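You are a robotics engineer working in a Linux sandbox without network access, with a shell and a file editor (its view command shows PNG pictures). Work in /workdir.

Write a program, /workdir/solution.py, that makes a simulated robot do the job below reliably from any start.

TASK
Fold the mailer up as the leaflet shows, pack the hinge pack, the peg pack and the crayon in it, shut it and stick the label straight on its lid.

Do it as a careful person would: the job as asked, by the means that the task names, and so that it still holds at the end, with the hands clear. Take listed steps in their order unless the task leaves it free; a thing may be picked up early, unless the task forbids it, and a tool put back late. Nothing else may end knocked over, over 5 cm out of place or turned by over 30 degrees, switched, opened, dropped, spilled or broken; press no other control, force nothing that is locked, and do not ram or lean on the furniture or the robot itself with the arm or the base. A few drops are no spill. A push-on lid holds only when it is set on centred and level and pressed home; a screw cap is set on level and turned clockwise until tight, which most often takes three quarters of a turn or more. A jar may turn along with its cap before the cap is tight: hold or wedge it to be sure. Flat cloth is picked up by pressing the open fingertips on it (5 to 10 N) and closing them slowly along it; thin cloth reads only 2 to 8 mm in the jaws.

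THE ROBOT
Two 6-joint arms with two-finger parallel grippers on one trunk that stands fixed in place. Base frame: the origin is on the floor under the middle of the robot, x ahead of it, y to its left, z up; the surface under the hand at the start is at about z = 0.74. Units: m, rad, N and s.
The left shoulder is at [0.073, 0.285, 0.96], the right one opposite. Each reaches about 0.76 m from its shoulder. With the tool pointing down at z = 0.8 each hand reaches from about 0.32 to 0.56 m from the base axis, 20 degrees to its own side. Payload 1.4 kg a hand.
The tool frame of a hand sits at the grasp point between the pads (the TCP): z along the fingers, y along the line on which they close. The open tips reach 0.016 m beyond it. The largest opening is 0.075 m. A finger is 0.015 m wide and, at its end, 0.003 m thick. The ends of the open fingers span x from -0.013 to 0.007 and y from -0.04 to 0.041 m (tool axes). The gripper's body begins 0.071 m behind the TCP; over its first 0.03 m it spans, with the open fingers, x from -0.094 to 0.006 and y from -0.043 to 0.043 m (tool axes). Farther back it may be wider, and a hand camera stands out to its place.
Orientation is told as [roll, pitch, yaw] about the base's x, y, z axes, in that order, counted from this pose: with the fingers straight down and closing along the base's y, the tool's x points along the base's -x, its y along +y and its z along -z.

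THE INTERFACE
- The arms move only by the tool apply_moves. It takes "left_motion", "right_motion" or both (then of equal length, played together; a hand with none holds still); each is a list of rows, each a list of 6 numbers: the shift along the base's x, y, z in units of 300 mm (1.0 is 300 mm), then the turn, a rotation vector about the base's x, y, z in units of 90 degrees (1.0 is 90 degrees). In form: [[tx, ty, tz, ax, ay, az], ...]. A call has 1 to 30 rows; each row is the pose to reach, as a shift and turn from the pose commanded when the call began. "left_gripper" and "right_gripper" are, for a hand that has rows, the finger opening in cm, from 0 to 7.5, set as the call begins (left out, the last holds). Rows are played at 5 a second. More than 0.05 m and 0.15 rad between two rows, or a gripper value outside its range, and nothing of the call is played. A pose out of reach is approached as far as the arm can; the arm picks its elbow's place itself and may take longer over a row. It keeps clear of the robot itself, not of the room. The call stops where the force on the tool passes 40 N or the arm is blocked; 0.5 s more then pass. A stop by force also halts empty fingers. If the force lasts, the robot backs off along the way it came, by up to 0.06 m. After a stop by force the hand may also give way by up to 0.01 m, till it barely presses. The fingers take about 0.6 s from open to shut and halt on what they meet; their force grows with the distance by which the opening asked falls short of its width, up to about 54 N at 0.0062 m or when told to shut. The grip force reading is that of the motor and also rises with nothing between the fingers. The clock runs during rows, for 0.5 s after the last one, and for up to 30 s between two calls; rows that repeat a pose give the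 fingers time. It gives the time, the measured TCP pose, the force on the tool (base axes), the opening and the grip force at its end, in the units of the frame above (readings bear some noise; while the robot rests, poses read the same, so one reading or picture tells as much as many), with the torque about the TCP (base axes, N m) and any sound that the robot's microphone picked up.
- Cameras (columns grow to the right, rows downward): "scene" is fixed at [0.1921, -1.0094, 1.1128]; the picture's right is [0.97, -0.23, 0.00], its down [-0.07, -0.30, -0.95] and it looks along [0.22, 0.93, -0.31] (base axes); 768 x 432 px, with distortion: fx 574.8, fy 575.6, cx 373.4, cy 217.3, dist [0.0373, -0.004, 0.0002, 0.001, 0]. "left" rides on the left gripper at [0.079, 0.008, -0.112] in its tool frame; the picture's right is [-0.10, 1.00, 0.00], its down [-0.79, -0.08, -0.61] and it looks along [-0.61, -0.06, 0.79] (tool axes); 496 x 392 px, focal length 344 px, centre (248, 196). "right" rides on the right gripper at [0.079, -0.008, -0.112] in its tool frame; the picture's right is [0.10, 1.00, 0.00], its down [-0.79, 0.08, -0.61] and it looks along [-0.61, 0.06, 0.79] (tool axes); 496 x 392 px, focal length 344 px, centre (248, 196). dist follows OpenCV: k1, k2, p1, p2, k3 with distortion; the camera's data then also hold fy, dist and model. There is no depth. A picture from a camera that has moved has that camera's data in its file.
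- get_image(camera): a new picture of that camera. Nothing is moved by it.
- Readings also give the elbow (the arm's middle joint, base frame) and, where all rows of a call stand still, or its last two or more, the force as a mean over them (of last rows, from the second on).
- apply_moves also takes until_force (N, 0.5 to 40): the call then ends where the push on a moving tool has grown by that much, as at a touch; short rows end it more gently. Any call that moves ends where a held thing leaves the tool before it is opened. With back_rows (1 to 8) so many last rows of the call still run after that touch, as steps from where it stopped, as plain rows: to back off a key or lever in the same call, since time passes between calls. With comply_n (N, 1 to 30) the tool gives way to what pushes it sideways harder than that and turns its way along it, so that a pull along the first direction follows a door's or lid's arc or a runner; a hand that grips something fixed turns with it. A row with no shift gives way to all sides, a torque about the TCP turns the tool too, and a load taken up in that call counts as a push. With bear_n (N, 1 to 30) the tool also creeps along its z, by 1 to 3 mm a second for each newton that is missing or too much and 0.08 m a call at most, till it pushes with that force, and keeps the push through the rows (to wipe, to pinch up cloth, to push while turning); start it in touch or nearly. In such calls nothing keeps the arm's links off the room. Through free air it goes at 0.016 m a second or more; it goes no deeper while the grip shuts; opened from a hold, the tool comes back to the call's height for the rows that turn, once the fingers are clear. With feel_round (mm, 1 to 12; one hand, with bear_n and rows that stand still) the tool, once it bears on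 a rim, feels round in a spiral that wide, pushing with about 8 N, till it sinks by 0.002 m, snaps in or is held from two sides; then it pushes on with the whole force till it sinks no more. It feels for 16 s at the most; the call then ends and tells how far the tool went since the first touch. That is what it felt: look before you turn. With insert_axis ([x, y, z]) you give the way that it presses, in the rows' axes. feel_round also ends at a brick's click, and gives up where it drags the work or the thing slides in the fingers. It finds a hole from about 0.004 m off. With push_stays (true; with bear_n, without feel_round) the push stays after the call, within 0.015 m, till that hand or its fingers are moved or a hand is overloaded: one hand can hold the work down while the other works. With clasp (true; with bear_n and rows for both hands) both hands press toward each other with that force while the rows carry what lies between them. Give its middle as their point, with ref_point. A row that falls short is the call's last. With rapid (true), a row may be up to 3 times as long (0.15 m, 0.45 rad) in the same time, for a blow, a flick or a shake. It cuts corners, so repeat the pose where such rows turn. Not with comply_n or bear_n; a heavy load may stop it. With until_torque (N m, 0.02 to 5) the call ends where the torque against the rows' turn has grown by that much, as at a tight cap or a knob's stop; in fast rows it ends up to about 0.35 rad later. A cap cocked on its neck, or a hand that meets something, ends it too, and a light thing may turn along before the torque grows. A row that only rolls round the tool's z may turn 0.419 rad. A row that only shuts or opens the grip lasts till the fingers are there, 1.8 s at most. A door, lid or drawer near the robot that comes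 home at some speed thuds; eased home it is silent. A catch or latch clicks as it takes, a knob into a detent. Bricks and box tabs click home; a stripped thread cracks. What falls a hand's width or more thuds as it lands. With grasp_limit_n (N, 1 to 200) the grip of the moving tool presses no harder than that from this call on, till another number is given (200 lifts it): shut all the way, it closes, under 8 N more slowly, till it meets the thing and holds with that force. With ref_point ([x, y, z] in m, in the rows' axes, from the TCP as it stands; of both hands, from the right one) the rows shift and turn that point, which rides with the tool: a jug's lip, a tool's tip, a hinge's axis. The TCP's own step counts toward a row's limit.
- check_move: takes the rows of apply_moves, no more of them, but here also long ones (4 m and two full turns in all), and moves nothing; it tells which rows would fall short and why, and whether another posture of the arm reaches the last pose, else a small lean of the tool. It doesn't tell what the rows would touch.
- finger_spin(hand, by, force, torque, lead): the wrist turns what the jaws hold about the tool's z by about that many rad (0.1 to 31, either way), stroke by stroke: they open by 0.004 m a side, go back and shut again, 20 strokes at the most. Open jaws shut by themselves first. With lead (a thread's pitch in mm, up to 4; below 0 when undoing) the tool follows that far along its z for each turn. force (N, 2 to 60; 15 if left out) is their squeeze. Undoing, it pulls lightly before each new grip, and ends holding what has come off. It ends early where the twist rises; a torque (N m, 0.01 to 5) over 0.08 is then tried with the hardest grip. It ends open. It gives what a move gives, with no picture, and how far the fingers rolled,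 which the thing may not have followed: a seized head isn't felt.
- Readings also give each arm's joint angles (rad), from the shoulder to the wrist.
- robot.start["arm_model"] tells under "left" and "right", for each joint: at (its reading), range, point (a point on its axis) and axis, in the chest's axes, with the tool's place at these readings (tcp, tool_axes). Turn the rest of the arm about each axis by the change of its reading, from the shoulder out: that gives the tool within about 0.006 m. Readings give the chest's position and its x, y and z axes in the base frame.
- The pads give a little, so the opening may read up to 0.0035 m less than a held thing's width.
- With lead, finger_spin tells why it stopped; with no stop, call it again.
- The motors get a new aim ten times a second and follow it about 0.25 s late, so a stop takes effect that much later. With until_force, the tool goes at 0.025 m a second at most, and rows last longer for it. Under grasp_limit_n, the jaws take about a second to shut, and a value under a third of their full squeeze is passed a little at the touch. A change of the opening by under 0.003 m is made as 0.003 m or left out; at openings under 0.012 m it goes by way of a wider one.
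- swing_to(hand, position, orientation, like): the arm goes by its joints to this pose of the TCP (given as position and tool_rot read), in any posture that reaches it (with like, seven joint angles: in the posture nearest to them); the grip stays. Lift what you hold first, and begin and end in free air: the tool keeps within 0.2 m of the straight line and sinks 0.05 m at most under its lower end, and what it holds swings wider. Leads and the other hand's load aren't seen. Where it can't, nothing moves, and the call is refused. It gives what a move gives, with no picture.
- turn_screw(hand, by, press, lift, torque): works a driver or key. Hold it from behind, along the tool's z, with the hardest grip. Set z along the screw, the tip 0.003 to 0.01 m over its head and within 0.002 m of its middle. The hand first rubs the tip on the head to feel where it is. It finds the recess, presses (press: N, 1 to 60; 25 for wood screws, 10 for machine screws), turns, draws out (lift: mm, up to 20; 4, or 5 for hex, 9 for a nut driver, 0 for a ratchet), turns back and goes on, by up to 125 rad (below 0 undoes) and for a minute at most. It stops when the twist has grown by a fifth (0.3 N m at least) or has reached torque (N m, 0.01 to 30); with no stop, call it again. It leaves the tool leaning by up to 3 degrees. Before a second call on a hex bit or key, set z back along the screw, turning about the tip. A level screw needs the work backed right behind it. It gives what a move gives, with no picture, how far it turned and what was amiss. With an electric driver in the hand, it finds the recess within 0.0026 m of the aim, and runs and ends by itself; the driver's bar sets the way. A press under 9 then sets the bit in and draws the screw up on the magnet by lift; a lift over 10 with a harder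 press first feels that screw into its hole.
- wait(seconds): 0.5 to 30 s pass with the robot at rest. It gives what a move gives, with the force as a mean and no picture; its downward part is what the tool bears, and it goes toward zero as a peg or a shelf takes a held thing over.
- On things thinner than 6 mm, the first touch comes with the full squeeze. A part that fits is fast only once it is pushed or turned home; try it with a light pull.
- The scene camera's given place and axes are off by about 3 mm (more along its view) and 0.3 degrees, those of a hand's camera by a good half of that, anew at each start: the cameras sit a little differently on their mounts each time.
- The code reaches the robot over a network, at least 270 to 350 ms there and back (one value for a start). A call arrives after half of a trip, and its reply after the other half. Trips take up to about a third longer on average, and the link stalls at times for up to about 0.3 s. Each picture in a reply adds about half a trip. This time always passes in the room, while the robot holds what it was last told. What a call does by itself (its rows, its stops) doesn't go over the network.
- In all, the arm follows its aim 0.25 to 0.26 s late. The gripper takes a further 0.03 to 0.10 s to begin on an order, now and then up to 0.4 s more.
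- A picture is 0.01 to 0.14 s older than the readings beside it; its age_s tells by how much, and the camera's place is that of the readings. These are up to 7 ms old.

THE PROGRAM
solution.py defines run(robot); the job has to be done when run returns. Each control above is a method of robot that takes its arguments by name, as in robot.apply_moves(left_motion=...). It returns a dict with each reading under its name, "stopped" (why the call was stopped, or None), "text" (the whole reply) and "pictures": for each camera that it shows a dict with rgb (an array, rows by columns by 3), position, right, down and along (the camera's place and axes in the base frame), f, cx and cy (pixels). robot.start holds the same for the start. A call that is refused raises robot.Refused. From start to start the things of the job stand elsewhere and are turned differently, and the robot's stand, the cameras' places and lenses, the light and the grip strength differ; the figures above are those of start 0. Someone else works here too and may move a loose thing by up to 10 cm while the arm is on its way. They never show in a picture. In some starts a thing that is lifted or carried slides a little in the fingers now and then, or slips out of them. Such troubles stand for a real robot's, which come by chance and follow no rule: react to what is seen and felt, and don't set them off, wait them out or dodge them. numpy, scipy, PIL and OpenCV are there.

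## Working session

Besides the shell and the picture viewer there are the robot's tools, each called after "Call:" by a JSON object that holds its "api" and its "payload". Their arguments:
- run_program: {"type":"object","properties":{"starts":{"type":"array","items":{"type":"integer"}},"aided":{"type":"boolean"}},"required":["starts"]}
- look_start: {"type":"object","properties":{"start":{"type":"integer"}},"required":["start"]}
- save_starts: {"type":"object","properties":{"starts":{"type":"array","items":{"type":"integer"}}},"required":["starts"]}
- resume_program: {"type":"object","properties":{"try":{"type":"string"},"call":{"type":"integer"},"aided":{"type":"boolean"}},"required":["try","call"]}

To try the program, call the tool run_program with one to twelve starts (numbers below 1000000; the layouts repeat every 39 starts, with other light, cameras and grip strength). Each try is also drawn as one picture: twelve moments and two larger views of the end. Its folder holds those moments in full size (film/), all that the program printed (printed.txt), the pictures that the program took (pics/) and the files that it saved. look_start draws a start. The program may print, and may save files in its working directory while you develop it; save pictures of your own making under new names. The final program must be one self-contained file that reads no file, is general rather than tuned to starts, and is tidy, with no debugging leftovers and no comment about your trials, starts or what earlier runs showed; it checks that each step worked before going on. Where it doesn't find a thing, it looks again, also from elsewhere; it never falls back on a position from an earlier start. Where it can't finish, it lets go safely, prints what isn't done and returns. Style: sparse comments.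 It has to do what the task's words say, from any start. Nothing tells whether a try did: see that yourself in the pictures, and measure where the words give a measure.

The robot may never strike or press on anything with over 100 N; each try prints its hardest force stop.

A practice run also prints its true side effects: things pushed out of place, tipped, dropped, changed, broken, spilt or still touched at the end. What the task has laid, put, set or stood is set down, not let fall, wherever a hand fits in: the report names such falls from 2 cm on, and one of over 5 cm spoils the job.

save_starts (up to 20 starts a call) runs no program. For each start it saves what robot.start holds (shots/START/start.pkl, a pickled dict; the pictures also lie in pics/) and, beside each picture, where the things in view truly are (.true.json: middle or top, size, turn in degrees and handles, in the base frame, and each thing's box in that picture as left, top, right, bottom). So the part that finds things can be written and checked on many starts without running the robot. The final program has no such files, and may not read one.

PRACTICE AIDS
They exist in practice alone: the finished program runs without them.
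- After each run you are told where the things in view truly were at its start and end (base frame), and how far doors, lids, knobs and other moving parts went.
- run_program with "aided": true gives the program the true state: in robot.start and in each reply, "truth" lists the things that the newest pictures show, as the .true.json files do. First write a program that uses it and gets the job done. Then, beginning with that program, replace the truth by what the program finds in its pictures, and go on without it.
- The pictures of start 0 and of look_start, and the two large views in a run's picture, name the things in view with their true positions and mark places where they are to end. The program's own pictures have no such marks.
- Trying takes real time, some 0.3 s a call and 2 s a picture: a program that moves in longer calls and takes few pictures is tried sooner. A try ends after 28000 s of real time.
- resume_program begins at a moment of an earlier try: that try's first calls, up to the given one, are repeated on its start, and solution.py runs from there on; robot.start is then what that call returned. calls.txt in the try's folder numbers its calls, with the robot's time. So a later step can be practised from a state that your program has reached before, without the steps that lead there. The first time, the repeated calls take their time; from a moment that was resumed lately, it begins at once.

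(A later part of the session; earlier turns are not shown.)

```bash
cd /workdir && cat src/c_look.py && cat dev.py && cat solution.py load.py vis.py
```

```text
def blur(image, sigma):
    return cv2.GaussianBlur(image, (0, 0), sigma)


def blur_within(image, mask, sigma):
    """Blurs an image of several channels without letting in what lies outside the mask."""
    return blur(image * mask[..., None], sigma) / (blur(mask, sigma)[..., None] + 1e-4)


class View:
    """A picture and the camera's place."""

    def __init__(self, picture):
        self.rgb = np.ascontiguousarray(picture['rgb'])
        self.place = np.array(picture['position']) * 1e3
        self.axes = Rotation.from_matrix(np.array([picture[k] for k in ('right', 'down', 'along')]).T).as_matrix()
        self.f = vec(picture['f'], picture.get('fy', picture['f']))
        self.centre = vec(picture['cx'], picture['cy']) - .5
        if 'dist' in picture:
            K = np.array([[self.f[0], 0, self.centre[0]], [0, self.f[1], self.centre[1]], [0, 0, 1]])
            self.rgb = cv2.undistort(self.rgb, K, np.array(picture['dist']))
        r, g, b = np.log(self.rgb.astype(np.float32) + 4).transpose(2, 0, 1)
        self.light, self.red, self.yellow = (r + g + b) / 3, r - g, g - b
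        self.pink = self.red - .3 * self.yellow
        self.brown = self.brown_part()

    def brown_part(self):
        """Where the picture shows wood or card."""
        light, red, yellow = (blur(c, 1.) for c in (self.light, self.red, self.yellow))
        brown = (red > .03) & (red < .5) & (yellow > .13) & (yellow < .75) & (light > 3.9)
        brown = cv2.morphologyEx(brown.astype(np.uint8), cv2.MORPH_OPEN, np.ones((5, 5)))
        brown = cv2.morphologyEx(brown, cv2.MORPH_CLOSE, np.ones((7, 7)))
        return cv2.erode(brown, np.ones((5, 5)), borderValue=0).astype(np.float32)

    def pixels(self, points):
        q = (points - self.place) @ self.axes
        return q[..., :2] / np.maximum(q[..., 2:], 1e-3) * self.f + self.centre

    def at_height(self, pixels, z):
        rays = np.concatenate([(pixels - self.centre) / self.f, np.ones_like(pixels[..., :1])], -1) @ self.axes.T
        return self.place + rays * (z - self.place[2]) / np.minimum(rays[..., 2:], -1e-3)

    def sample(self, image, points):
        uv = np.clip(self.pixels(points), -9, 2000).astype(np.float32)
        return cv2.remap(image, uv, None, cv2.INTER_LINEAR)


class Blank:
    """The looks of the flat blank on a grid in its own frame, to find it in pictures."""
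    CELL, CORNER = 1.5, vec(-255, -145)

    def __init__(self):
        x, y = np.meshgrid(np.arange(340), np.arange(298))
        self.grid = np.dstack([x * self.CELL + self.CORNER[0], y * self.CELL + self.CORNER[1], x * 0 + CARD])
        self.card = self.drawn(outline for _, _, _, outline in PANELS.values())
        self.card *= 1 - self.drawn([[(9.5 * cos(a), 9.5 * sin(a) - BASE_Y - WALL) for a in range(0, 360, 20)]])
        self.creases = self.drawn(self.crease(*panel) for panel in PANELS.values() if panel[0]) * self.card
        self.slots = self.drawn([(sx * x, sy * y) for x, y in ((89.4, 17), (93.8, 17), (93.8, 40), (89.4, 40))]
                                for sx in (-1, 1) for sy in (-1, 1))

    @staticmethod
    def crease(parent, point, axis, outline):
        along = (np.array(outline) - point) @ axis[:2]
        return [point + a * axis[:2] + b * axis[1::-1] for a, b in
                ((along.min(), -3), (along.max(), -3), (along.max(), 3), (along.min(), 3))]

    def drawn(self, outlines):
        rows, columns = self.grid.shape[:2]
        fine = np.zeros((rows * 6, columns * 6), np.uint8)
        for outline in outlines:
            cv2.fillPoly(fine, [np.round((np.array(outline) - self.CORNER) / self.CELL * 6 + 2.5).astype(np.int32)], 255)
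        return cv2.resize(fine, (columns, rows), interpolation=cv2.INTER_AREA).astype(np.float32) / 255

    def align(self, view, R, t, sway=(15, 4), scales=(10, 6, 3.5, 2, 1.3)):
        """Moves the view's camera till it sees the blank at (R, t). Returns the fit (0 to 1) and the information
        matrix of the camera's shift and turn."""
        layers = np.dstack([view.pink * 25, view.light * 6, view.brown])
        points, prior = self.grid @ R.T + t, np.diag(np.repeat(1 / vec(sway[0], np.radians(sway[1])) ** 2, 3))
        rays = self.grid - R.T @ (view.place - t)

        def sunk(layer, depth):
            cells = (self.grid[..., :2] - rays[..., :2] * depth / rays[..., 2:] - self.CORNER) / self.CELL
            return cv2.remap(layer, cells.astype(np.float32), None, cv2.INTER_LINEAR)

        solid = self.card - self.slots
        looks = np.dstack([self.card, sunk(self.creases, .8), self.slots, np.maximum(sunk(solid, CARD) - solid, 0)])
        moved, fit, information = np.zeros(6), 0., prior
        for scale in np.repeat(scales, 3):
            seen = view.sample(layers, points)
            mask = (seen[..., 2] > .99).astype(np.float32)
            both = np.dstack([seen[..., :2], looks])
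            both = blur_within(both, mask, scale / self.CELL) - blur_within(both, mask, (3 * scale + 4) / self.CELL)
            stride = int(max(1, scale / 2))
            rows, columns = np.nonzero(((mask > 0) & (blur(self.card, 10) > .03))[::stride, ::stride])
            at = rows * stride, columns * stride
            if len(rows) * stride ** 2 < 4000:
                return 0., prior
            gains = np.linalg.lstsq(both[at][:, 2:], both[at][:, :2], rcond=None)[0]
            model = both[..., 2:] @ gains
            miss = model[at] - both[at][:, :2]
            dy, dx = (g[at] / self.CELL for g in np.gradient(model, axis=(0, 1)))
            ray = points[at] - view.place
            slope = dx[..., None] * R[:, 0] + dy[..., None] * R[:, 1]
            slope = slope - R[:, 2] * (slope @ ray[..., None]) / (ray @ R[:, 2])[:, None, None]
            J = -np.concatenate([slope, np.cross(ray[:, None], slope)], -1)
            spread = 1.5 * np.median(abs(miss), 0) + 1e-6
            weight = 1 / (spread ** 2 + (miss / 3) ** 2) * (stride * self.CELL / (6 * scale)) ** 2
            J, miss, weight = J.reshape(-1, 6), miss.ravel(), weight.ravel()
            information = J.T @ (J * weight[:, None])
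            step = np.linalg.solve(information + prior, J.T @ (weight * miss) - prior @ moved)
            view.place, view.axes, moved = view.place + step[:3], expm(step[3:]) @ view.axes, moved + step
            fit = np.corrcoef(model[at].sum(1) - 2 * model[at][:, 1], both[at][:, 0] - both[at][:, 1])[0, 1]
        return fit, information
# development hooks: exec'd after the src parts
import os, pickle, time, glob
np.set_printoptions(precision=1, suppress=True, linewidth=220)
SHORT = {'front wall':'front','back wall':'back','lid':'lid','tuck flap':'tuck','outer wall':'outer','wall top':'top','inner wall':'inner','lid wing':'wing','front ear':'front ear','back ear':'back ear'}
def tname(n):
    w = n.split()[1:]
    if w[0] in HANDS: return (SHORT[' '.join(w[1:])], -1 if w[0]=='left' else 1)
    return SHORT[' '.join(w)]
def abbr(k): return k[0].upper() if isinstance(k,str) else ''.join(w[0] for w in k[0].split())+'LR'[k[1]>0]
class Spy:
    """wraps the robot: logs, keeps truth"""
    def __init__(s, robot, n=0):
        s.r=robot; s.start=robot.start; s.Refused=robot.Refused; s.n=n; s.T={}; s.seen=[]; s.tag=''; s.job=None
        s.f=open('log.txt','a'); s.rec=open('rec.pkl','ab'); s.note(robot.start); s.t0=time.time()
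    def log(s,*a): print(*a,file=s.f,flush=True)
    def note(s,r):
        t=r.get('truth') or []
        if isinstance(t,dict): t=t['things']
        s.seen=[x['name'] for x in t]
        for x in t: s.T[x['name']]=x
    def angles(s): return {tname(n):x['now'] for n,x in s.T.items() if n.startswith('mailer') and 'now' in x}
    def box(s):
        m=s.T['mailer']; return turn(EZ,m['yaw']),vec(m['centre'][0]*1e3,m['centre'][1]*1e3,740)
    def state(s):
        if 'mailer' not in s.T: return ''
        m=s.T['mailer']
        return ('' if 'mailer' in s.seen else '?')+f"M{m['centre'][0]*1e3:.0f},{m['centre'][1]*1e3:.0f},{m['yaw']:.0f}"+(f"t{m['tilt']}" if m.get('tilt') else '')+' '+' '.join(abbr(tname(n))+('' if n in s.seen else '?')+f"={x['now']:.0f}" for n,x in s.T.items() if n.startswith('mailer') and 'now' in x and abs(x['now'])>1.9)
    def __getattr__(s,name):
        f=getattr(s.r,name)
        def call(**k):
            r=f(**k); s.n+=1; s.note(r); j=s.job
            d=dict(n=s.n,name=name,tag=s.tag,T=dict(s.T),seen=s.seen,r={x:y for x,y in r.items() if x not in('pictures','text','truth')})
            if j is not None: d['aim']={h:a.aim for h,a in j.rig.arm.items()}; d['box']=(j.R,j.t)
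            if name=='get_image':
                pickle.dump(dict(d,pic=r['pictures'][k['camera']],last={x:y for x,y in j.rig.reply.items() if x not in('pictures','text','truth')}),open(f"p{s.n:03d}_{k['camera']}.pkl",'wb'))
                s.log(s.n,'img',k['camera'],s.state())
            else:
                out=[]
                for h in HANDS:
                    if h+'_motion' not in k or j is None: continue
                    R=Rotation.from_euler('xyz',r[h+'_tool_rot']).as_matrix()@TOOL_DOWN; p=np.array(r[h+'_position'])*1e3
                    a=j.rig.arm[h].aim; I=lambda v:','.join(f'{x:.0f}' for x in v)
                    out.append(f"{h[0].upper()}({I(j.R.T@(p+R@TIP-j.t))}) d({I(j.R.T@(p+R@TIP-a[0]-a[1]@TIP))}) F({I(j.R.T@r[h+'_force'])}) g{r[h+'_gripper_width']*1e3:.0f}")
                extra=[f'{x}: {r[x]}'[:160] for x in r if x not in KNOWN and not x.startswith('stopped') and 'allow' not in x and 'mean' not in x]
                s.log(s.n,s.tag,f"t{r['t']:.0f}",*out,(r['stopped'] or '')[:90],*extra,s.state())
                pickle.dump(d,s.rec); s.rec.flush()
            s.tag=''
            return r
        return call
KNOWN={'stopped','stops so far','text','t','chest position','chest axes','pictures','truth','arm_model'}|{h+'_'+x for h in HANDS for x in('position','tool_rot','force','wrist_torque','gripper_width','grasp_force','joint angles','elbow')}
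def save(job,name):
    spy=job.rig.robot; rig=job.rig
    d={k:v for k,v in job.__dict__.items() if k!='rig'}
    pickle.dump(dict(job=d,arms={h:a.__dict__ for h,a in rig.arm.items()},n=spy.n,T=spy.T,start={k:v for k,v in spy.start.items() if k in('arm_model','chest position')}),open(f'ck_{name}.pkl','wb'))
    spy.log(f'== {name} at call {spy.n}, real {time.time()-spy.t0:.0f}s')
def begin(robot,cls,run=None,name=None,n=None):
    if run is None:
        spy=Spy(robot); job=cls(spy); spy.job=job; return job
    c=pickle.load(open(f'/workdir/runs/{run}/ck_{name}.pkl','rb'))
    spy=Spy(robot,c['n']); spy.start=dict(robot.start,**c['start']); spy.T=dict(c['T'],**spy.T)
    job=cls(spy); spy.job=job; job.__dict__.update(c['job'])
    for h,a in job.rig.arm.items(): a.__dict__.update(c['arms'][h])
    if n: spy.n=n; job.rig.read(robot.start); [setattr(a,'aim',(a.p,a.R)) for a in job.rig.arm.values()]
    return job

# ---- hand geometry, for the dry run and the viewer
FINGER=np.array([(7,16),(-3,16),(-13,3),(-40,-24),(-60,-40),(-90,-55),(-94,-71),(6,-71)],float)
def thick(z): return np.interp(z,[-71,-65,-5,16],[27,27,6,3])
def boxpts(x0,x1,y0,y1,z0,z1): return np.array([(x,y,z) for x in(x0,x1) for y in(y0,y1) for z in(z0,z1)],float)
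def hand_parts(w):
    parts={}
    for sg in(-1,1):
        for nm,idx in (('tip',[0,1,2,-1]),('fin',None)):
            F=np.array([(7,16),(-3,16),(-13,3),(-21,-5),(7,-5)],float) if nm=='tip' else np.array([(7,-5),(-21,-5),(-40,-24),(-60,-40),(-60,-71),(6,-71)],float)
            parts[nm+'-+'[sg>0]]=np.array([(x,sg*min(w/2+t,43),z) for x,z in F for t in(0,thick(z))])
    parts['body']=boxpts(-94,6,-43,43,-101,-60)
    parts['motor']=boxpts(-72,-15,-29,29,-190,-90); parts['wrist']=boxpts(-125,-60,-29,29,-200,-140)
    parts['boom']=boxpts(-15,80,-6,6,-128,-116); parts['cam']=boxpts(74,104,-20,20,-136,-106)
    return parts
def hull_dist(A,B):
    from scipy.optimize import nnls
    M=(A[:,None]-B[None]).reshape(-1,3); W=1e4
    x,_=nnls(np.vstack([M.T,np.full(len(M),W)]),np.r_[0,0,0,W],maxiter=2000); return np.linalg.norm(M.T@x)
def panel_pts(angles,R,t):
    return {k:(np.c_[np.array(PANELS[k][3],float),np.full(len(PANELS[k][3]),1.5)]@Q.T+u)@R.T+t for k,(Q,u) in fold(angles).items()}
def world_parts(p,R,w): return {k:v@R.T+p for k,v in hand_parts(w).items()}
def near(A,B,lim):
    ca,cb=A.mean(0),B.mean(0)
    if np.linalg.norm(ca-cb)>np.linalg.norm(A-ca,axis=1).max()+np.linalg.norm(B-cb,axis=1).max()+lim: return 99
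    return hull_dist(A,B)
PLATFORM=boxpts(-200,163,-450,450,770,858)
def clearance(hands,angles,R,t,lim=8):
    H={h:world_parts(*x) for h,x in hands.items()}; P=panel_pts(angles,R,t); out={}
    for h in H:
        for k,A in H[h].items():
            if A[:,2].min()-740<lim and k[:3] not in('tip',): out[f'{h[0]}.{k}/table']=A[:,2].min()-740
            d=near(A,PLATFORM,20)
            if d<20: out[f'{h[0]}.{k}/platform']=d
            for n,B in P.items():
                if k[:3] in('tip','fin') and B[:,2].max()<745: continue
                d=near(A,B,lim)-1.5
                if d<lim: out[f'{h[0]}.{k}/{abbr(n)}']=d
    if len(H)==2:
        for k,A in H['left'].items():
            for k2,B in H['right'].items():
                d=near(A,B,20)
                if d<20: out[f'l.{k}/r.{k2}']=d
    return out
def draw(hands,angles,R,t,views=((0,0),(90,0),(0,90)),size=300,scale=.55,title=''):
    from scipy.spatial import ConvexHull
    faces=[(v,(110,160,205) if isinstance(k,str) else (130,190,225)) for k,v in panel_pts(angles,R,t).items()]
    for h,x in hands.items():
        for k,A in world_parts(*x).items():
            c=ConvexHull(A,qhull_options='QJ')
            for sx,e in zip(c.simplices,c.equations): faces.append((A[sx],tuple(int(v*(.65+.35*abs(e[:3]@unit([.3,.5,.8])))) for v in((220,110,110) if h=='left' else (110,190,110)))))
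    ims=[]
    for az,el in views:
        Q=R@turn(EZ,az); fwd=Q@vec(0,cos(el),-sin(el)); right=Q@EX; up=np.cross(right,fwd)
        im=np.full((size,size,3),255,np.uint8); c0=t+R@vec(0,20,0 if el>60 else 110)
        for v,col in sorted(faces,key=lambda f:-(f[0]@fwd).mean()+(1e4*-1 if f[0][:,2].max()<744 and el>0 else 0)):
            uv=np.round((np.c_[(v-c0)@right,-(v-c0)@up]*scale+size/2)*8).astype(np.int32)
            cv2.fillPoly(im,[uv],col,cv2.LINE_AA,3)
            if len(v)>3: cv2.polylines(im,[uv],True,(0,0,90),1,cv2.LINE_AA,3)
        ims.append(im)
    im=np.hstack(ims); cv2.putText(im,title,(3,12),0,.45,(0,0,0),1); return im
class Fake:
    class Refused(Exception): pass
    def __init__(s,start,c=(345,0,-90)):
        S=pickle.load(open(f'/workdir/shots/{start}/start.pkl','rb')); s.start=S; s.t=0
        s.arm={h:Arm(S['arm_model'][h],vec(0,0,960)) for h in HANDS}
        s.pose={h:(np.array(S[h+'_position'])*1e3,Rotation.from_euler('xyz',S[h+'_tool_rot']).as_matrix()@TOOL_DOWN) for h in HANDS}
        s.w={h:75. for h in HANDS}; s.R=turn(EZ,c[2]); s.c=vec(c[0],c[1],740); s.angles={}; s.tag=''; s.ims=[]; s.n=0; s.check=True; s.Tt={}
    def log(s,*a):
        if 'level' not in a[0]: print(*a)
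    def box(s): return s.R,s.c
    def state(s): return ""
    def hands(s): return {h:(*s.pose[h],s.w[h]) for h in HANDS}
    def reply(s):
        r=dict(s.start,t=s.t); del r['arm_model']
        for h in HANDS:
            p,R=s.pose[h]; r[h+'_position']=p/1e3; r[h+'_tool_rot']=Rotation.from_matrix(R@TOOL_DOWN).as_euler('xyz'); r[h+'_gripper_width']=s.w[h]/1e3; r[h+'_force']=[0,0,28]
        return r
    def apply_moves(s,**k):
        p0=dict(s.pose); worst={}; marg={}; s.n+=1
        for h in HANDS: s.w[h]=k.get(h+'_gripper',s.w[h]/10)*10
        N=len(k.get('left_motion') or k['right_motion'])
        for i in range(N):
            for h in HANDS:
                if h+'_motion' not in k: continue
                row=np.array(k[h+'_motion'][i]); s.pose[h]=(p0[h][0]+row[:3]*300,expm(row[3:]*np.pi/2)@p0[h][1])
                marg[h]=min(marg.get(h,9),s.arm[h].inverse(*s.pose[h])[1])
            if s.check:
                for x,d in clearance(s.hands(),s.angles,s.R,s.c).items(): worst[x]=min(worst.get(x,99),d)
        s.t+=N*.2+.85
        print(s.n,s.tag,f't{s.t:.0f}',' '.join(f'{h[0]}:{np.degrees(m):.0f}' for h,m in marg.items()),' '.join(f'{x}={d:.0f}' for x,d in worst.items())); s.tag=''
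        return s.reply()
    def wait(s,seconds): s.t+=seconds; return s.reply()
    def get_image(s,camera): return dict(pictures={camera:None})
    def snap(s,title='',**k): s.ims.append(draw(s.hands(),s.angles,s.R,s.c,title=title,**k))
def sheet(ims,out,cols=2):
    ims=list(ims)
    while len(ims)%cols: ims.append(np.full_like(ims[0],255))
    cv2.imwrite(out,np.vstack([np.hstack(ims[i:i+cols]) for i in range(0,len(ims),cols)]))
import sys; sys.path.insert(0,'/workdir')
from load import load; load(globals())
exec(open('/workdir/exp.py').read())
def run(robot):
    import shutil; shutil.copytree('/workdir/src','src'); shutil.copy('/workdir/exp.py','exp.py')
    j=begin(robot,Exp,*globals().get('RESUME',()))
    script(j)
import glob as _g
def load(ns, parts='abcdefgh'):
    for f in sorted(_g.glob('/workdir/src/*.py')):
        if f.split('/')[-1][0] in parts: exec(compile(open(f).read(), f, 'exec'), ns)
    exec(compile(open('/workdir/dev.py').read(), 'dev.py', 'exec'), ns)
import sys,json; sys.path.insert(0,'/workdir')
from load import load; load(globals())
def shot(s):
    S=pickle.load(open(f'/workdir/shots/{s}/start.pkl','rb')); T={}
    for g in glob.glob(f'/workdir/shots/{s}/pics/*.true.json'):
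        t=json.load(open(g)); t=t['things'] if isinstance(t,dict) else t
        for x in t: T[x['name']]=x
    return S,T
def boxof(T): m=T['mailer']; return turn(EZ,m['yaw']),vec(m['centre'][0]*1e3,m['centre'][1]*1e3,740)
def mosaic(ims,out,cols,scale=1):
    ims=[cv2.resize(np.clip(i if i.ndim==3 else np.dstack([i]*3),0,255).astype(np.uint8),None,fx=scale,fy=scale,interpolation=cv2.INTER_AREA) for i in ims]
    H=max(i.shape[0] for i in ims); W=max(i.shape[1] for i in ims)
    sheet([cv2.copyMakeBorder(i,0,H-i.shape[0],0,W-i.shape[1],0) for i in ims],out,cols)
```

```bash
cd /workdir && cat src/d_fold.py src/e_shut.py
```

```text
class Stance:
    """One hand's attitude at the box. x counts outward on that hand's own side."""

    def __init__(self, job, side, lean, camera, jaw=(0, 0, 0)):
        self.hand = HAND[side]
        self.arm = job.rig.arm[self.hand]
        self.axes, self.origin = job.R * vec(side, 1, 1), job.t
        self.R = tool_axes(self.axes @ lean, self.axes @ camera)
        across = self.R[:, 1] * np.sign(self.R[:, 1] @ self.axes @ jaw)
        self.reach = TIP + self.R.T @ across * np.linalg.norm(jaw)

    def __call__(self, x, y, z, force=None, offset=(0, 0, 0)):
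        """The pose with the fingertip at (x, y, z), pushing with `force` at `offset` from there."""
        tip = self.origin + self.axes @ vec(x, y, z)
        p = tip - self.R @ self.reach
        if force is None:
            return p, self.R
        return self.arm.loaded(p, self.R, self.axes @ force, tip + self.axes @ offset)

    def where(self):
        return self.axes.T @ (self.arm.p + self.arm.R @ self.reach - self.origin)


class Folding:
    def __init__(self, robot):
        self.rig = Rig(robot)
        self.R, self.t = np.eye(3), np.zeros(3)
        self.angles = {}

    def stance(self, side, lean, camera=-EY, jaw=(0, 0, 0)):
        return Stance(self, side, vec(*lean), vec(*camera), vec(*jaw))

    def go(self, tag='', grip=None, **paths):
        options = {k: paths.pop(k) for k in list(paths) if k not in HANDS}
        self.rig.robot.tag = tag
        return self.rig.move(paths, grip=grip, **options)

    def run(self, stance, path, tag='', grip=None, **options):
        self.rig.robot.tag = tag
        return self.rig.move({stance.hand: path}, grip=None if grip is None else {stance.hand: grip}, **options)

    def park(self, side):
        S = self.stance(side, (.15, -.1, 1))
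        x, y, z = S.where()
        return {S.hand: [S(max(x, 150), y, max(z, 110)), S(215, -20, 130)]}

    def easiest(self, side, choices, poses):
        """The first choice whose poses the arm reaches with ease, else the one that it reaches best."""
        return max(choices, key=lambda c: min(self.rig.arm[HAND[side]].slack(*poses(c)), 10))

    def drag(self, spots, centre, yaw):
        """Slides the card with a fingertip of each hand on it."""
        R0, t0, R1, t1 = self.R, self.t, turn(EZ, yaw), vec(*centre, self.t[2])
        spin = np.degrees(logm(R1 @ R0.T)[2])
        n = int(max(abs(spin) / 6, np.linalg.norm(t1 - t0) / 15)) + 1
        tracks, stances = {}, {}
        for side, spot in spots.items():
            tracks[side] = [t0 + (t1 - t0) * k / n + turn(EZ, spin * k / n) @ R0 @ spot for k in range(n + 1)]
        self.R, self.t = turn(EZ, -90), t0 * EZ
        for side in spots:
            tracks[side] = [self.R.T @ (p - self.t) * vec(side, 1, 1) for p in tracks[side]]
            pitch = self.easiest(side, (0, -.2, -.4, -.6, -.9), lambda c: [
                self.stance(side, (.3, c, 1))(*p, -5 * EZ) for p in tracks[side]])
            stances[side] = self.stance(side, (.3, pitch, 1))

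        def both(path, tag, **options):
            self.go(tag, **{S.hand: path(S, tracks[side]) for side, S in stances.items()}, **options)

        both(lambda S, track: [S(*track[0] + 60 * EZ)], 'over', grip={'left': 0, 'right': 0})
        both(lambda S, track: [S(*track[0] + 12 * EZ), S(*track[0] + CARD * EZ, -6 * EZ)], 'press', step=20)
        start = {S: S.where() for S in stances.values()}
        both(lambda S, track: [S(*p + CARD * EZ, -6 * EZ) for p in track], 'drag', rest=1)
        lag = {S: (tracks[side][-1] - tracks[side][0] - S.where() + start[S]) * vec(1, 1, 0) for side, S in stances.items()}
        both(lambda S, track: [S(*track[-1] + CARD * EZ + lag[S], -6 * EZ)], 'drag', step=10, rest=1)
        both(lambda S, track: self.lift_off(S, 60), 'off', step=20)
        self.R, self.t = R1, t1

    def thumb(self, side, crease, out, length, camera, angle, slants):
        """Starts a flat flap: one tip holds the card down behind the crease, the other pad presses on the flap's
        edge, and the hand rolls over the first."""
        opening = min(75, length + 20)
        seat = crease - out * (opening - length) / 2 + CARD * EZ

        def rolled(slant, a, width=opening):
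            up = unit(EZ + slant * np.cross(out, EZ))
            return self.stance(side, up * cos(a) - out * sin(a), camera, -out * width / 2)

        slant = self.easiest(side, slants, lambda c: [rolled(c, a)(*seat, -28 * EZ) for a in (0, angle)] +
                             [rolled(c, angle)(*seat + 20 * EZ)])
        self.rig.robot.log('   slant', slant)

        def at(*a):
            return rolled(slant, *a)

        level, stride, S = -1., 2.5, at(-1)
        self.run(S, [S(*seat + 70 * EZ)], 'over', grip=opening, grasp_limit_n=200)
        self.run(S, [S(*seat + 10 * EZ), S(*seat)], 'land', step=20)
        way = 0
        for _ in range(8):
            S = at(level)
            self.run(S, S(*seat, -28 * EZ, 20 * out), 'level', step=10, rest=1)
            centre = S.arm.torque @ np.cross(S.axes @ out, EZ) / -S.arm.force[2]
            self.rig.robot.log('   level', level, centre)
            if 2 < centre < 30 or hasattr(self, 'dry'):
                break
            if way * (16 - centre) < 0:
                stride /= 2
            way = np.clip((16 - centre) / 14, -stride, stride)
            level += way
        self.run(S, S.arm.aim, 'squeeze', grip=length + .5, grasp_limit_n=11)
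        width = S.arm.width
        path = [at(level + a, width)(*seat, -30 * EZ) for a in np.linspace(4, angle, 8)]
        self.run(S, path, 'roll', spin=3, rest=4)
        caught = S.arm.width > length + .8
        S = at(level + angle, width)
        self.run(S, [S(*seat + EZ), S(*seat + 15 * EZ), at(0)(*seat + 45 * EZ + 10 * out)], 'off', grip=opening,
                 grasp_limit_n=200, step=20)
        return caught

    def hold_base(self, side, x=36, y=22, camera=-EY, force=28, lean=.55):
        S = self.stance(side, (lean, 0, 1), camera)
        self.run(S, S(x, y, 80), 'over', grip=0)
        self.run(S, [S(x, y, 12), S(x, y, 2), S(x, y, CARD, -force * EZ)], 'hold', step=20)
        return S

    def lift_off(self, S, rise=80):
        x, y, z = S.where()
        return [S(x, y, z + 3), S(x, y, z + rise)]

    def flip(self, side, crease, out, length, camera, lean, opening, angle, moment, slant=0., dwell=0):
        """Gets a pad under the edge of a started flap and pushes the flap over to `angle`."""
        def at(a):
            return self.stance(side, unit(EZ + slant * np.cross(out, EZ)) * cos(a) + out * sin(a), camera,
                               out * opening / 2)

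        def point(u, z):
            return crease + u * out + z * EZ

        S = at(lean)
        self.run(S, S(*point(length + 10, 50)), 'over', grip=opening)
        self.run(S, [S(*point(length + 10, 12)), S(*point(length + 10, -5))], 'land', step=20, rest=1)
        floor = S.where()[2]
        force = moment / length
        path = [S(*point(length + 8, floor + 2)), S(*point(length - 4, floor + 2), -out * (force + 2))]
        for a in (25, 40, 55):
            path.append(S(*point(length * cos(a) - 3, floor + length * sin(a) - 11),
                          -out * (force + 1.5) + EZ * force * cos(a) / 2))
        r = length - 10
        for a in np.linspace(75, angle, 6):
            normal = EZ * cos(a) - out * sin(a)
            S = at(np.interp(a, (75, 130), (lean, 12)))
            path.append(S(*point(r * cos(a), floor + 1.5 + r * sin(a)) - 1.5 * normal, normal * moment / r))
        self.run(S, path, 'fold', step=9, rest=4)
        if dwell:
            self.rig.wait(dwell)
        self.run(S, [S(*point(-15, length)), S(*point(12, length + 18))], 'off', step=20)

    def front_ear(self, side):
        """Takes a standing ear between the pads and turns it in about its crease."""
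        up = vec(0, -sin(8), cos(8))

        def at(a, height=27, roll=None):
            S = self.stance(side, up, -(turn(up, a if roll is None else roll) @ EX))
            return S(*vec(EAR_X, -BASE_Y, 1.5) + turn(up, a) @ EX * 30 + height * up)

        first = self.easiest(side, (5, 12, 20, 28), lambda c: [at(0, 27, c), at(0, 90, c)])
        S = self.stance(side, up)
        self.run(S, at(0, 90, first), 'over', grip=44)
        self.run(S, at(0, 27, first), 'down', step=25)
        self.run(S, at(first), 'pinch', grip=0, grasp_limit_n=20, step=5)
        self.run(S, [at(a) for a in np.linspace(first, 152, 18)[1:]], 'turn', rest=10)
        self.run(S, [at(a) for a in np.linspace(152, 100, 8)[1:]], 'back')
        self.run(S, [at(92), at(92), at(88, 90)], 'off', grip=24, grasp_limit_n=200, step=20)

    def raise_back(self):
        """The left hand swings the back wall up by its ear, stroke by stroke, and keeps hold of it."""
        def at(a, pitch, force=None, rise=0):
            S = self.stance(-1, (0, -sin(pitch), cos(pitch)))
            return S(EAR_X + 1, BASE_Y + 26 * cos(a) - 23 * sin(a), 26 * sin(a) + 23 * cos(a) + rise, force)

        S, wall = self.stance(-1, (0, 0, 1)), 0.
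        while True:
            first = self.easiest(-1, range(int(max(-16, wall - 46)), 30, 3),
                                 lambda c: [at(wall, c), at(wall, c, rise=42)])
            self.rig.robot.log('   first', first, wall)
            top = min(wall + 51 - first, 89.5)
            self.run(S, at(wall, first, rise=42), 'over', grip=32, grasp_limit_n=200)
            self.run(S, at(wall, first), 'down', step=20)
            self.run(S, at(wall, first), 'pinch', grip=0)
            path = [at(a, first + a - wall, vec(0, -2, -4 * sin(a))) for a in np.linspace(wall, top, 8)[1:]]
            self.run(S, path, 'raise', step=9, rest=2 if top > 85 else 14)
            if top > 85:
                break
            rest = .55 * (top - 11.5)
            self.run(S, [at(a, first + a - wall) for a in np.linspace(top, rest + 4, 4)[1:]], 'ease', step=9)
            self.run(S, [S.arm.aim] * 2 + [at(rest, first + rest - wall, rise=42)], 'off', grip=32)
            wall = rest
        self.anchor = at(top, first + top - wall)
        self.run(S, S.arm.loaded(*self.anchor, -10 * EZ, self.anchor[0]), 'press', step=9, rest=2)

    def tilted(self, side, degrees, force):
        """The holding hand's pose that tips the box up about its edge on that hand's side."""
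        (p, R), Q = self.anchor, turn(self.R @ EY, side * degrees)
        pivot = self.t + self.R @ vec(side * BASE_X, 0, 0)
        p = pivot + Q @ (p - pivot)
        return self.rig.arm[HAND[side]].loaded(p, Q @ R, force, p if degrees else (p + self.t) / 2)

    def roll(self, side):
        def at(lean, opening=0):
            return self.stance(side, (np.tan(np.radians(lean)), -.55, 1), jaw=(-opening / 2 - 1e-3, 0, 0))

        y, other = -12, HAND[-side]
        S = at(35)
        self.go('over', grip={S.hand: 0}, **{S.hand: [S(240, y, 70), S(240, y, 12)], other: self.tilted(-side, 9, -11 * EZ)}, step=25)
        self.run(S, [S(200, y, 9, (-3, 0, 0))], 'under', step=10, rest=1)
        path = [S(x, y, z, (-3.5, 0, 1)) for x, z in ((196, 22), (184, 46))]
        self.go('lower', **{S.hand: path, other: self.tilted(-side, 0, -11 * EZ)}, step=8)
        self.run(S, [at(lean)(x, y, z, f) for lean, x, z, f in (
            (32, 160, 74, (-3, 0, 0)), (28, 133, 92, (-2.5, 0, -.5)), (24, 103, 98, (-3, 0, -1)),
            (20, 82, 98, (-4, 0, -2)))], 'up', step=9)
        def on_flap(a, reach, opening, lean, moment=190):
            along, normal = vec(-sin(a), 0, cos(a)), vec(-cos(a), 0, -sin(a))
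            hinge = vec(BASE_X, y, 59.6) + 6.7 * vec(-sin(min(a, 90)), 0, cos(min(a, 90)))
            return at(lean, opening)(*hinge + reach * along - 1.5 * normal, normal * moment / (reach + 5) + along)

        self.run(S, on_flap(45, 22, 46, 15, 140), 'open', grip=46, step=6)
        self.run(S, [on_flap(a, 20, 46, 10) for a in (70, 90, 105)], 'over', step=7)
        self.run(S, [at(4, 42)(66, y, 42, (0, 0, -5)), at(0, 42)(62, y, 20, (0, 0, -3))], 'down', grip=42, step=6, rest=1)
        for opening, z in ((30, 22), (21, 25), (13, 27)):
            self.run(S, at(-3, opening)(101 - opening, y, z), 'close', grip=opening, step=2)
        pull = self.tilted(-side, 0, -11 * EZ - 5 * side * self.R @ EX)
        self.run(S, at(-3, 13)(89, y, 17), 'deep', step=6)
        self.go('flush', grip={S.hand: 0}, **{S.hand: at(-3, 10)(90, y, 17, (8, 0, -2)), other: pull}, step=10)
        self.run(S, [at(-3, 17)(90, y, z, (8, 0, -7)) for z in (17, 8)], 'slide', grip=17, step=6, rest=1)
        self.go('ease', **{S.hand: at(0, 17)(89, y, 14), other: self.tilted(-side, 0, -11 * EZ)}, step=14)
        S = at(0)
        self.run(S, [S(95, y, 14), S(95, y, 78)], 'off', grip=17, step=20)

    def seat(self, side):
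        """Presses the rolled wall down until both its tabs have clicked into their slots."""
        S, y, clicks = self.stance(side, (0, -.45, 1)), -8, 0
        self.run(S, S(93, y, 74), 'shut', grip=0, rest=2)
        self.run(S, S(93, y, 60), 'land', step=7, rest=1)
        for force in (10, 17):
            self.run(S, S(93, y, 61, -force * EZ), 'seat', step=9, rest=2)
            clicks += self.rig.heard.count('click')
        self.run(S, self.lift_off(S, 20), 'off', step=15)
        return clicks

    def hold_wall(self, side, y=-10):
        S = self.stance(side, (0, -.55, 1))
        self.run(S, S(95, y, 80), 'over', grip=28, grasp_limit_n=200)
        self.run(S, S(95, y, 28), 'down', step=20, rest=1)
        self.run(S, S.arm.aim, 'pinch', grip=0, grasp_limit_n=25)
        self.anchor = S(95, y, 28)
        return S

    def let_go(self, side):
        arm = self.rig.arm[HAND[side]]
        p, R = self.anchor
        self.go('unload', **{HAND[side]: self.anchor}, step=15)
        self.go('off', grip={HAND[side]: 26}, grasp_limit_n=200, **{HAND[side]: [self.anchor] * 3 + [(p - 65 * R[:, 2], R)]})


class Shutting(Folding):
    """Places on the lid are told as (x, along it from its hinge, out from its inner face)."""

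    @staticmethod
    def lid_axes(angle):
        return np.column_stack([EX, (0, -sin(angle), cos(angle)), (0, -cos(angle), -sin(angle))])

    def on_lid(self, side, angle, lean, opening, place, force=(0, 0, 0)):
        """(stance, place, force) for the finger that is on the lid's inner side."""
        A = self.lid_axes(angle)
        return self.stance(side, A @ lean, EX, A @ EZ * opening / 2), vec(0, BASE_Y + 1, 59.5) + A @ place, A @ force

    def against(self, steps, tag, grip=None, **options):
        """One hand pushes while the other, at its anchor, pushes back."""
        hand = steps[0][0].hand
        other = HANDS[hand == 'left']
        own = [S(*place, force) for S, place, force in steps]
        back = [self.rig.arm[other].loaded(*self.anchor, -S.axes @ force - 3 * EZ, S.origin + S.axes @ place)
                for S, place, force in steps]
        return self.go(tag, None if grip is None else {hand: grip}, **{hand: own, other: back}, **options)

    def pliers(self, side, opening, x, gap, force=(0, 0, 0), angle=0):
        return self.on_lid(side, angle, (np.interp(x, (66, 120), (2.5, 1.3)), 1, 0), opening, (x, 50, gap), force)

    def hold_lid(self, side):
        S, place, _ = self.pliers(side, 0, 62, 0)
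        self.run(S, S(*place + vec(95, 0, 50)), 'beside', grip=40, grasp_limit_n=200)
        self.run(S, S(*place), 'around', step=20, rest=1)
        self.run(S, S.arm.aim, 'pinch', grip=0)
        self.anchor = S(*place)

    def wing(self, side):
        """Sweeps a wing forward with one finger, then squeezes it flat on the lid, and holds on."""
        def at(a, opening=50, reach=32):
            normal = vec(-sin(a), 0, cos(a))
            x, _, gap = vec(LID_X + reach * cos(a), 0, reach * sin(a)) - 3 * normal
            return self.pliers(side, opening, x, gap, normal * 140 / reach)

        self.against([self.pliers(side, 50, 165, 0), self.pliers(side, 50, 160, -20), self.pliers(side, 50, 122, -18)],
                     'behind', grip=50, step=25)
        self.against([at(a) for a in (10, 30, 55, 80, 105, 132)], 'sweep', step=10)
        self.against([self.pliers(side, 26, 65, 20, (-1.5, 0, -1))], 'close', grip=26, step=8)
        self.against([self.pliers(side, 6, 66, 4.5)], 'close', grip=0, step=8)
        S, place, _ = self.pliers(side, 6, 66, 4.5)
        return S(*place)

    def leave_wing(self, side, angle=0):
        self.against([self.pliers(side, 34, 70, 27, (-2, 0, 0), angle), self.pliers(side, 34, 90, 27, (0, 0, 0), angle),
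                      self.pliers(side, 34, 150, 20, (0, 0, 0), angle)], 'leave', grip=34, step=14)

    def wings(self):
        self.hold_lid(-1)
        self.anchor = self.wing(1)
        S, place, _ = self.pliers(-1, 0, 165, 0)
        self.run(S, [S.arm.aim] * 2 + [S(*place)], 'off', grip=50)
        self.anchor = self.wing(-1)
        self.leave_wing(1)

    def tuck(self, angle=35):
        """The left hand leans the lid forward; the right folds the tuck flap and takes that corner between its tips."""
        def at(a, opening=46, reach=30, moment=240):
            normal = vec(0, -sin(a), cos(a))
            place = vec(42, 104.7 + reach * cos(a), reach * sin(a)) - 3 * normal
            return self.corner(angle, opening, place, normal * moment / reach)

        path = [self.pliers(-1, 6, 66, 4.5, angle=a) for a in np.linspace(0, angle, 6)[1:]]
        self.run(path[0][0], [S(*place, -7 * EZ) for S, place, _ in path], 'lean', step=12, rest=1)
        self.anchor = path[-1][0](*path[-1][1])
        self.against([self.corner(angle, 50, place) for place in ((130, 140, -25), (42, 170, -35), (42, 146, -14))],
                     'behind', grip=50, step=25)
        for a, reach in ((10, 42), (30, 42), (55, 40), (80, 36), (100, 33)):
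            self.against([at(a, 50, reach, 320)], 'sweep', step=10)
        S, place, _ = at(118, 32, 35, 0)
        self.against([(S, place, -3 * EZ)], 'close', grip=14, grasp_limit_n=14, step=6)

        def presser(*angles):
            return [S(*place, -4.5 * EZ) for S, place, _ in (self.corner(a, 32, (42, 89, 29)) for a in angles)]

        holder = [self.pliers(-1, 6, 66, 4.5, angle=a) for a in (43, 51)]
        self.go('lower', step=10, left=[S(*place) for S, place, _ in holder], right=presser(43, 51))
        away = [self.pliers(-1, 16, x, gap, angle=a)[1] for x, gap, a in ((70, 10, 52), (88, 10, 57), (108, 10, 63), (130, 5, 63), (155, 0, 60))]
        self.go('leave', grip={'left': 16}, step=14, rest=1, left=[holder[-1][0](*place) for place in away],
                right=presser(52, 58, 65, 71, 74))

    def corner(self, angle, opening, place, force=(0, 0, 0), back=30):
        A = self.lid_axes(angle)
        S = self.stance(1, A @ vec(0, cos(back), -sin(back)) + .4 * EX, EX, A @ vec(0, sin(back), cos(back)) * opening / 2)
        return S, vec(0, BASE_Y + 1, 59.5) + A @ place, A @ force

    def press_lid(self):
        def at(angle, back, opening, force):
            S, place, _ = self.corner(angle, -opening, (42, 78, -1.5), back=back)
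            return S(*place, -force * EZ)

        S = self.stance(1, EZ)
        self.run(S, at(73, 48, 44, 3), 'open', grip=44, step=10, rest=1)
        self.run(S, at(77, 60, 58, 4), 'open', grip=58, step=10, rest=1)
        for a, force in ((83, 5), (88, 6), (90, 10), (90, 16)):
            self.run(S, at(a, a - 15, 58, force), 'press', step=8, rest=1)
        self.run(S, at(90, 75, 58, 0), 'ease', step=10, rest=1)
        self.run(S, at(84, 69, 58, 0), 'ease', step=10, rest=1)
        self.run(S, at(60, 45, 58, 0), 'ease', step=10, rest=1)
```

```bash
cd /workdir; echo ------; cat exp.py; echo ------; cat v/exp_full.py; echo -----; cat runs/039_start25/exp.py; echo -----; cat runs/040_start25/exp.py; echo ----; cat runs/048_start25/exp.py
```

```text
------
class Exp(Shutting): pass
def script(j):
    r=j.rig.robot; j.R,j.t=r.box(); rng=np.random.default_rng(1)
    rest={h:(vec(250,-s*330,1000),tool_axes(EZ,-EX)) for s,h in HAND.items()}
    j.go('rest',**rest)
    for s,h in HAND.items():
        A=j.rig.arm[h]; poses=[]
        while len(poses)<22:
            lean=turn(EZ,rng.uniform(0,360))@vec(sin(a:=rng.uniform(0,62)),0,cos(a)); R=tool_axes(lean,turn(EZ,rng.uniform(0,360))@EX)
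            tip=vec(rng.uniform(280,520),-s*rng.uniform(-60,230),rng.uniform(800,930)); p=tip-R@TIP
            if A.slack((p,R))<10: continue
            P=np.vstack(list(world_parts(p,R,75).values()))
            if P[:,2].min()<795 or P[:,0].max()>570 or P[:,0].min()<190 and P[P[:,0]<190,2].min()<890 or (P[:,1]*s).max()>170: continue
            if s>0 and ((P[:,1]<-230)&(P[:,2]<850)).any(): continue
            cam=p+R@vec(79,0,-112); d=R@unit(vec(-.61,0,.79)+.15*vec(.79,0,.61))
            if d[2]>-.55: continue
            hit=j.R.T@(cam+d*(740-cam[2])/d[2]-j.t)
            if abs(hit[0])>110 or not -30<hit[1]<130: continue
            poses.append((p,R,A.inverse(p,R)[0]))
        order=[poses.pop(0)]
        while poses: order.append(poses.pop(int(np.argmin([abs(q-order[-1][2]).max() for _,_,q in poses]))))
        def goq(q1,**k):
            q0=A.inverse(*A.aim)[0]; n=int(np.degrees(abs(q1-q0).max())/6)+2
            j.go('pose',**{h:[(lambda p,R,_:(p+EZ*40*np.sin(np.pi*i/n),R))(*A.forward(q0+(q1-q0)*i/n)) for i in range(1,n+1)]},rest=2)
        for i,(p,R,q) in enumerate(order):
            goq(q); r.get_image(camera=h)
            if i in(5,15):
                for sg in(1,-1):
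                    j.go('rep',**{h:[A.forward(q+sg*vec(.06,-.06,.06,.12,.12,.12))[:2],(p,R)]},rest=2); r.get_image(camera=h)
        S=j.stance(s,(.3,-.1,1)); goq(A.inverse(*S(70,-20,90))[0])
        for f in((0,0,-3),(0,0,-25),(8,0,-25),(-8,0,-25),(0,8,-25),(0,-8,-25)):
            j.run(S,[S(70,-20,10),S(70,-20,3,vec(*f))] if f[2]==-3 else S(70,-20,3,vec(*f)),'press',grip=0,step=15,rest=3); r.get_image(camera=h)
        j.run(S,[S(70,-20,3,-10*EZ)]+j.lift_off(S,120),'off',step=15); j.go('rest',grip={h:75},**{h:rest[h]})
------
class Exp(Folding):
    def sync(s,*cams):
        for c in cams: s.rig.robot.get_image(camera=c)
        s.R,s.t=s.rig.robot.box()
RESUME=('022_start25','thumbs')
def script(j):
    j.sync('scene'); r=j.rig.robot
    H=j.hold_base(-1)
    j.flip(1,vec(50,-BASE_Y,0),-EY,WALL,EX,14,50,152,330,-.4,15); j.sync('scene'); j.angles['front']=88
    j.front_ear(1); j.angles['front ear',1]=88
    j.flip(1,vec(EAR_X,78,0),EX,EAR,-EY,22,40,160,90,.15); j.sync('scene'); j.angles['back ear',1]=88
    j.run(H,j.lift_off(H)); j.go('park',**j.park(-1))
    H=j.hold_base(1,26,14)
    j.front_ear(-1); j.angles['front ear',-1]=88
    j.flip(-1,vec(EAR_X,78,0),EX,EAR,-EY,22,40,160,90,.15); j.sync('scene'); j.angles['back ear',-1]=88
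    save(j,'ears')
    j.run(H,j.lift_off(H,60)); H=j.hold_base(1,10,-2,EX,24,.8)
    j.raise_back(); j.angles['back']=86
    j.run(H,j.lift_off(H,70)); j.sync('scene')
    A=j.rig.arm['left']; Q=turn(j.R@EX,88.5-r.angles()['back']); c=j.t+j.R@vec(0,BASE_Y,1.5)
    j.anchor=(c+Q@(j.anchor[0]-c),Q@j.anchor[1])
    j.go('more',left=A.loaded(*j.anchor,-10*EZ,j.anchor[0]),step=6,rest=2); j.sync()
    save(j,'raised')
    j.roll(1); j.sync('right')
    save(j,'right')
    S=j.stance(1,(0,-.55,1))
    j.run(S,S.arm.aim,'open',grip=30,grasp_limit_n=200,rest=3)
_m=Rig.move
def move(s,*a,**k):
    if not _m(s,*a,**k): raise SystemExit('fell short')
    return True
Rig.move=move
-----
class Exp(Folding): pass
RESUME=('035_start25','pressed',147)
def script(j):
    r=j.rig.robot; r.get_image(camera='right'); j.R,j.t=r.box()
    H=j.hold_wall(1)
    L=j.stance(-1,(0,-.9,1)); x,y,z=L.where()
    j.run(L,[L(x,y-30,z+60),L(x+60,y-50,z+70)],'away')
    j.roll(-1); r.get_image(camera='left')
    r.log('clicks',j.seat(-1)); r.get_image(camera='left')
    j.let_go(1)
    j.go('park',**j.park(-1),**j.park(1)); r.get_image(camera='scene')
    save(j,'box')
-----
class Exp(Shutting):
    def put(s,name,side,place,width):
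        r=s.rig.robot; T=r.T[name]; c=vec(*T['centre'][:2],.740)*1e3; A=s.rig.arm[HAND[side]]
        def pose(sign,z,lam=29):
            u=sign*vec(cos(T['yaw']),sin(T['yaw']),0); R=tool_axes(u*sin(lam)+EZ*cos(lam),u)
            return c+z*EZ-R@TIP,R
        sign=max((1,-1),key=lambda g:A.slack(pose(g,5),pose(g,100))); r.log(name,A.slack(pose(sign,5)))
        S=s.stance(side,(0,-.55,1)); x,y=place[0]*side,place[1]
        s.run(S,pose(sign,90),'over',grip=min(75,width+30))
        s.run(S,pose(sign,4),'down',step=20,rest=1)
        s.run(S,S.arm.aim,'grip',grip=0,grasp_limit_n=15)
        s.run(S,[pose(sign,110),S(170,-10,110),S(x,y,95)],'carry')
        s.run(S,S(x,y,6),'lower',step=15,rest=1)
        s.run(S,[S.arm.aim]*3+[S(x,y,100)],'release',grip=width+7,grasp_limit_n=200,step=25)
        r.get_image(camera=S.hand); r.log(r.T[name])
RESUME=('039_start25','box')
def script(j):
    r=j.rig.robot; j.R,j.t=r.box()
    j.put('hinge pack',-1,(-42,2),45); j.put('peg pack',-1,(12,0),35); j.go('park',**j.park(-1))
    j.put('crayon',1,(54,4),19); j.go('park',**j.park(1))
    r.get_image(camera='scene'); j.R,j.t=r.box()
    save(j,'packed')
    j.wings(); r.get_image(camera='scene')
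    save(j,'pliers')
    S=j.stance(1,(1.2,0,1),EX)
    j.run(S,[S(60,40,118)]*2+[S(150,40,118)],'off',grip=60); r.get_image(camera='right'); r.get_image(camera='scene')
----
class Exp(Shutting):
    def lab(self,c,out,a,psi,cam,force=None,gap=0):
        w=np.cross(EZ,out); up=out*sin(a)+EZ*cos(a); lean=up*cos(psi)+w*sin(psi)
        n=np.cross(up,w); R=tool_axes(lean,cam*np.cross(lean,n))
        return c-R@TIP,R
RESUME=('046_start25','shut')
def script(j):
    r=j.rig.robot
    def lab():
        L=r.T['label']; r.log('   label',L['centre'],L['size'],L['yaw'],L['tilt'],L['foot_top_z'],{k:v for k,v in L.items() if k not in('name','centre','size','yaw','tilt','foot_top_z','box')})
    L=r.T['label']; c=np.array(L['centre'])*1e3; out=-turn(EZ,L['yaw'])[:,1]; e=c+out*45
    o=(out,50,0,-1); up=out*sin(50)+EZ*cos(50)
    R=tool_axes(vec(-1.0,0,1),EZ); tip=vec(560,-60,900)
    j.go('leaflet',grip={'left':75},left=(vec(430,40,930),tool_axes(vec(-.5,0,1),EX))); r.get_image(camera='left')
    j.go('back',**j.park(-1))
    j.go('near',grip={'right':30},right=[j.lab(e+out*50+EZ*60,*o),j.lab(e+out*25+EZ*12,*o)],rest=1); r.get_image(camera='right')
    j.go('in',right=j.lab(e-out*13-EZ*0,*o),step=10,rest=1); r.get_image(camera='right'); lab()
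    j.go('pinch',grip={'right':0},grasp_limit_n=200,rest=2); r.get_image(camera='right'); lab()
    save(j,'pinched')
    for k in (20,45,80):
        j.go('pull',right=j.lab(e-out*13+(out*.5+EZ*.86)*k,*o),step=6,rest=1); r.get_image(camera='right'); lab()
    r.get_image(camera='scene')
    save(j,'peeled')
```

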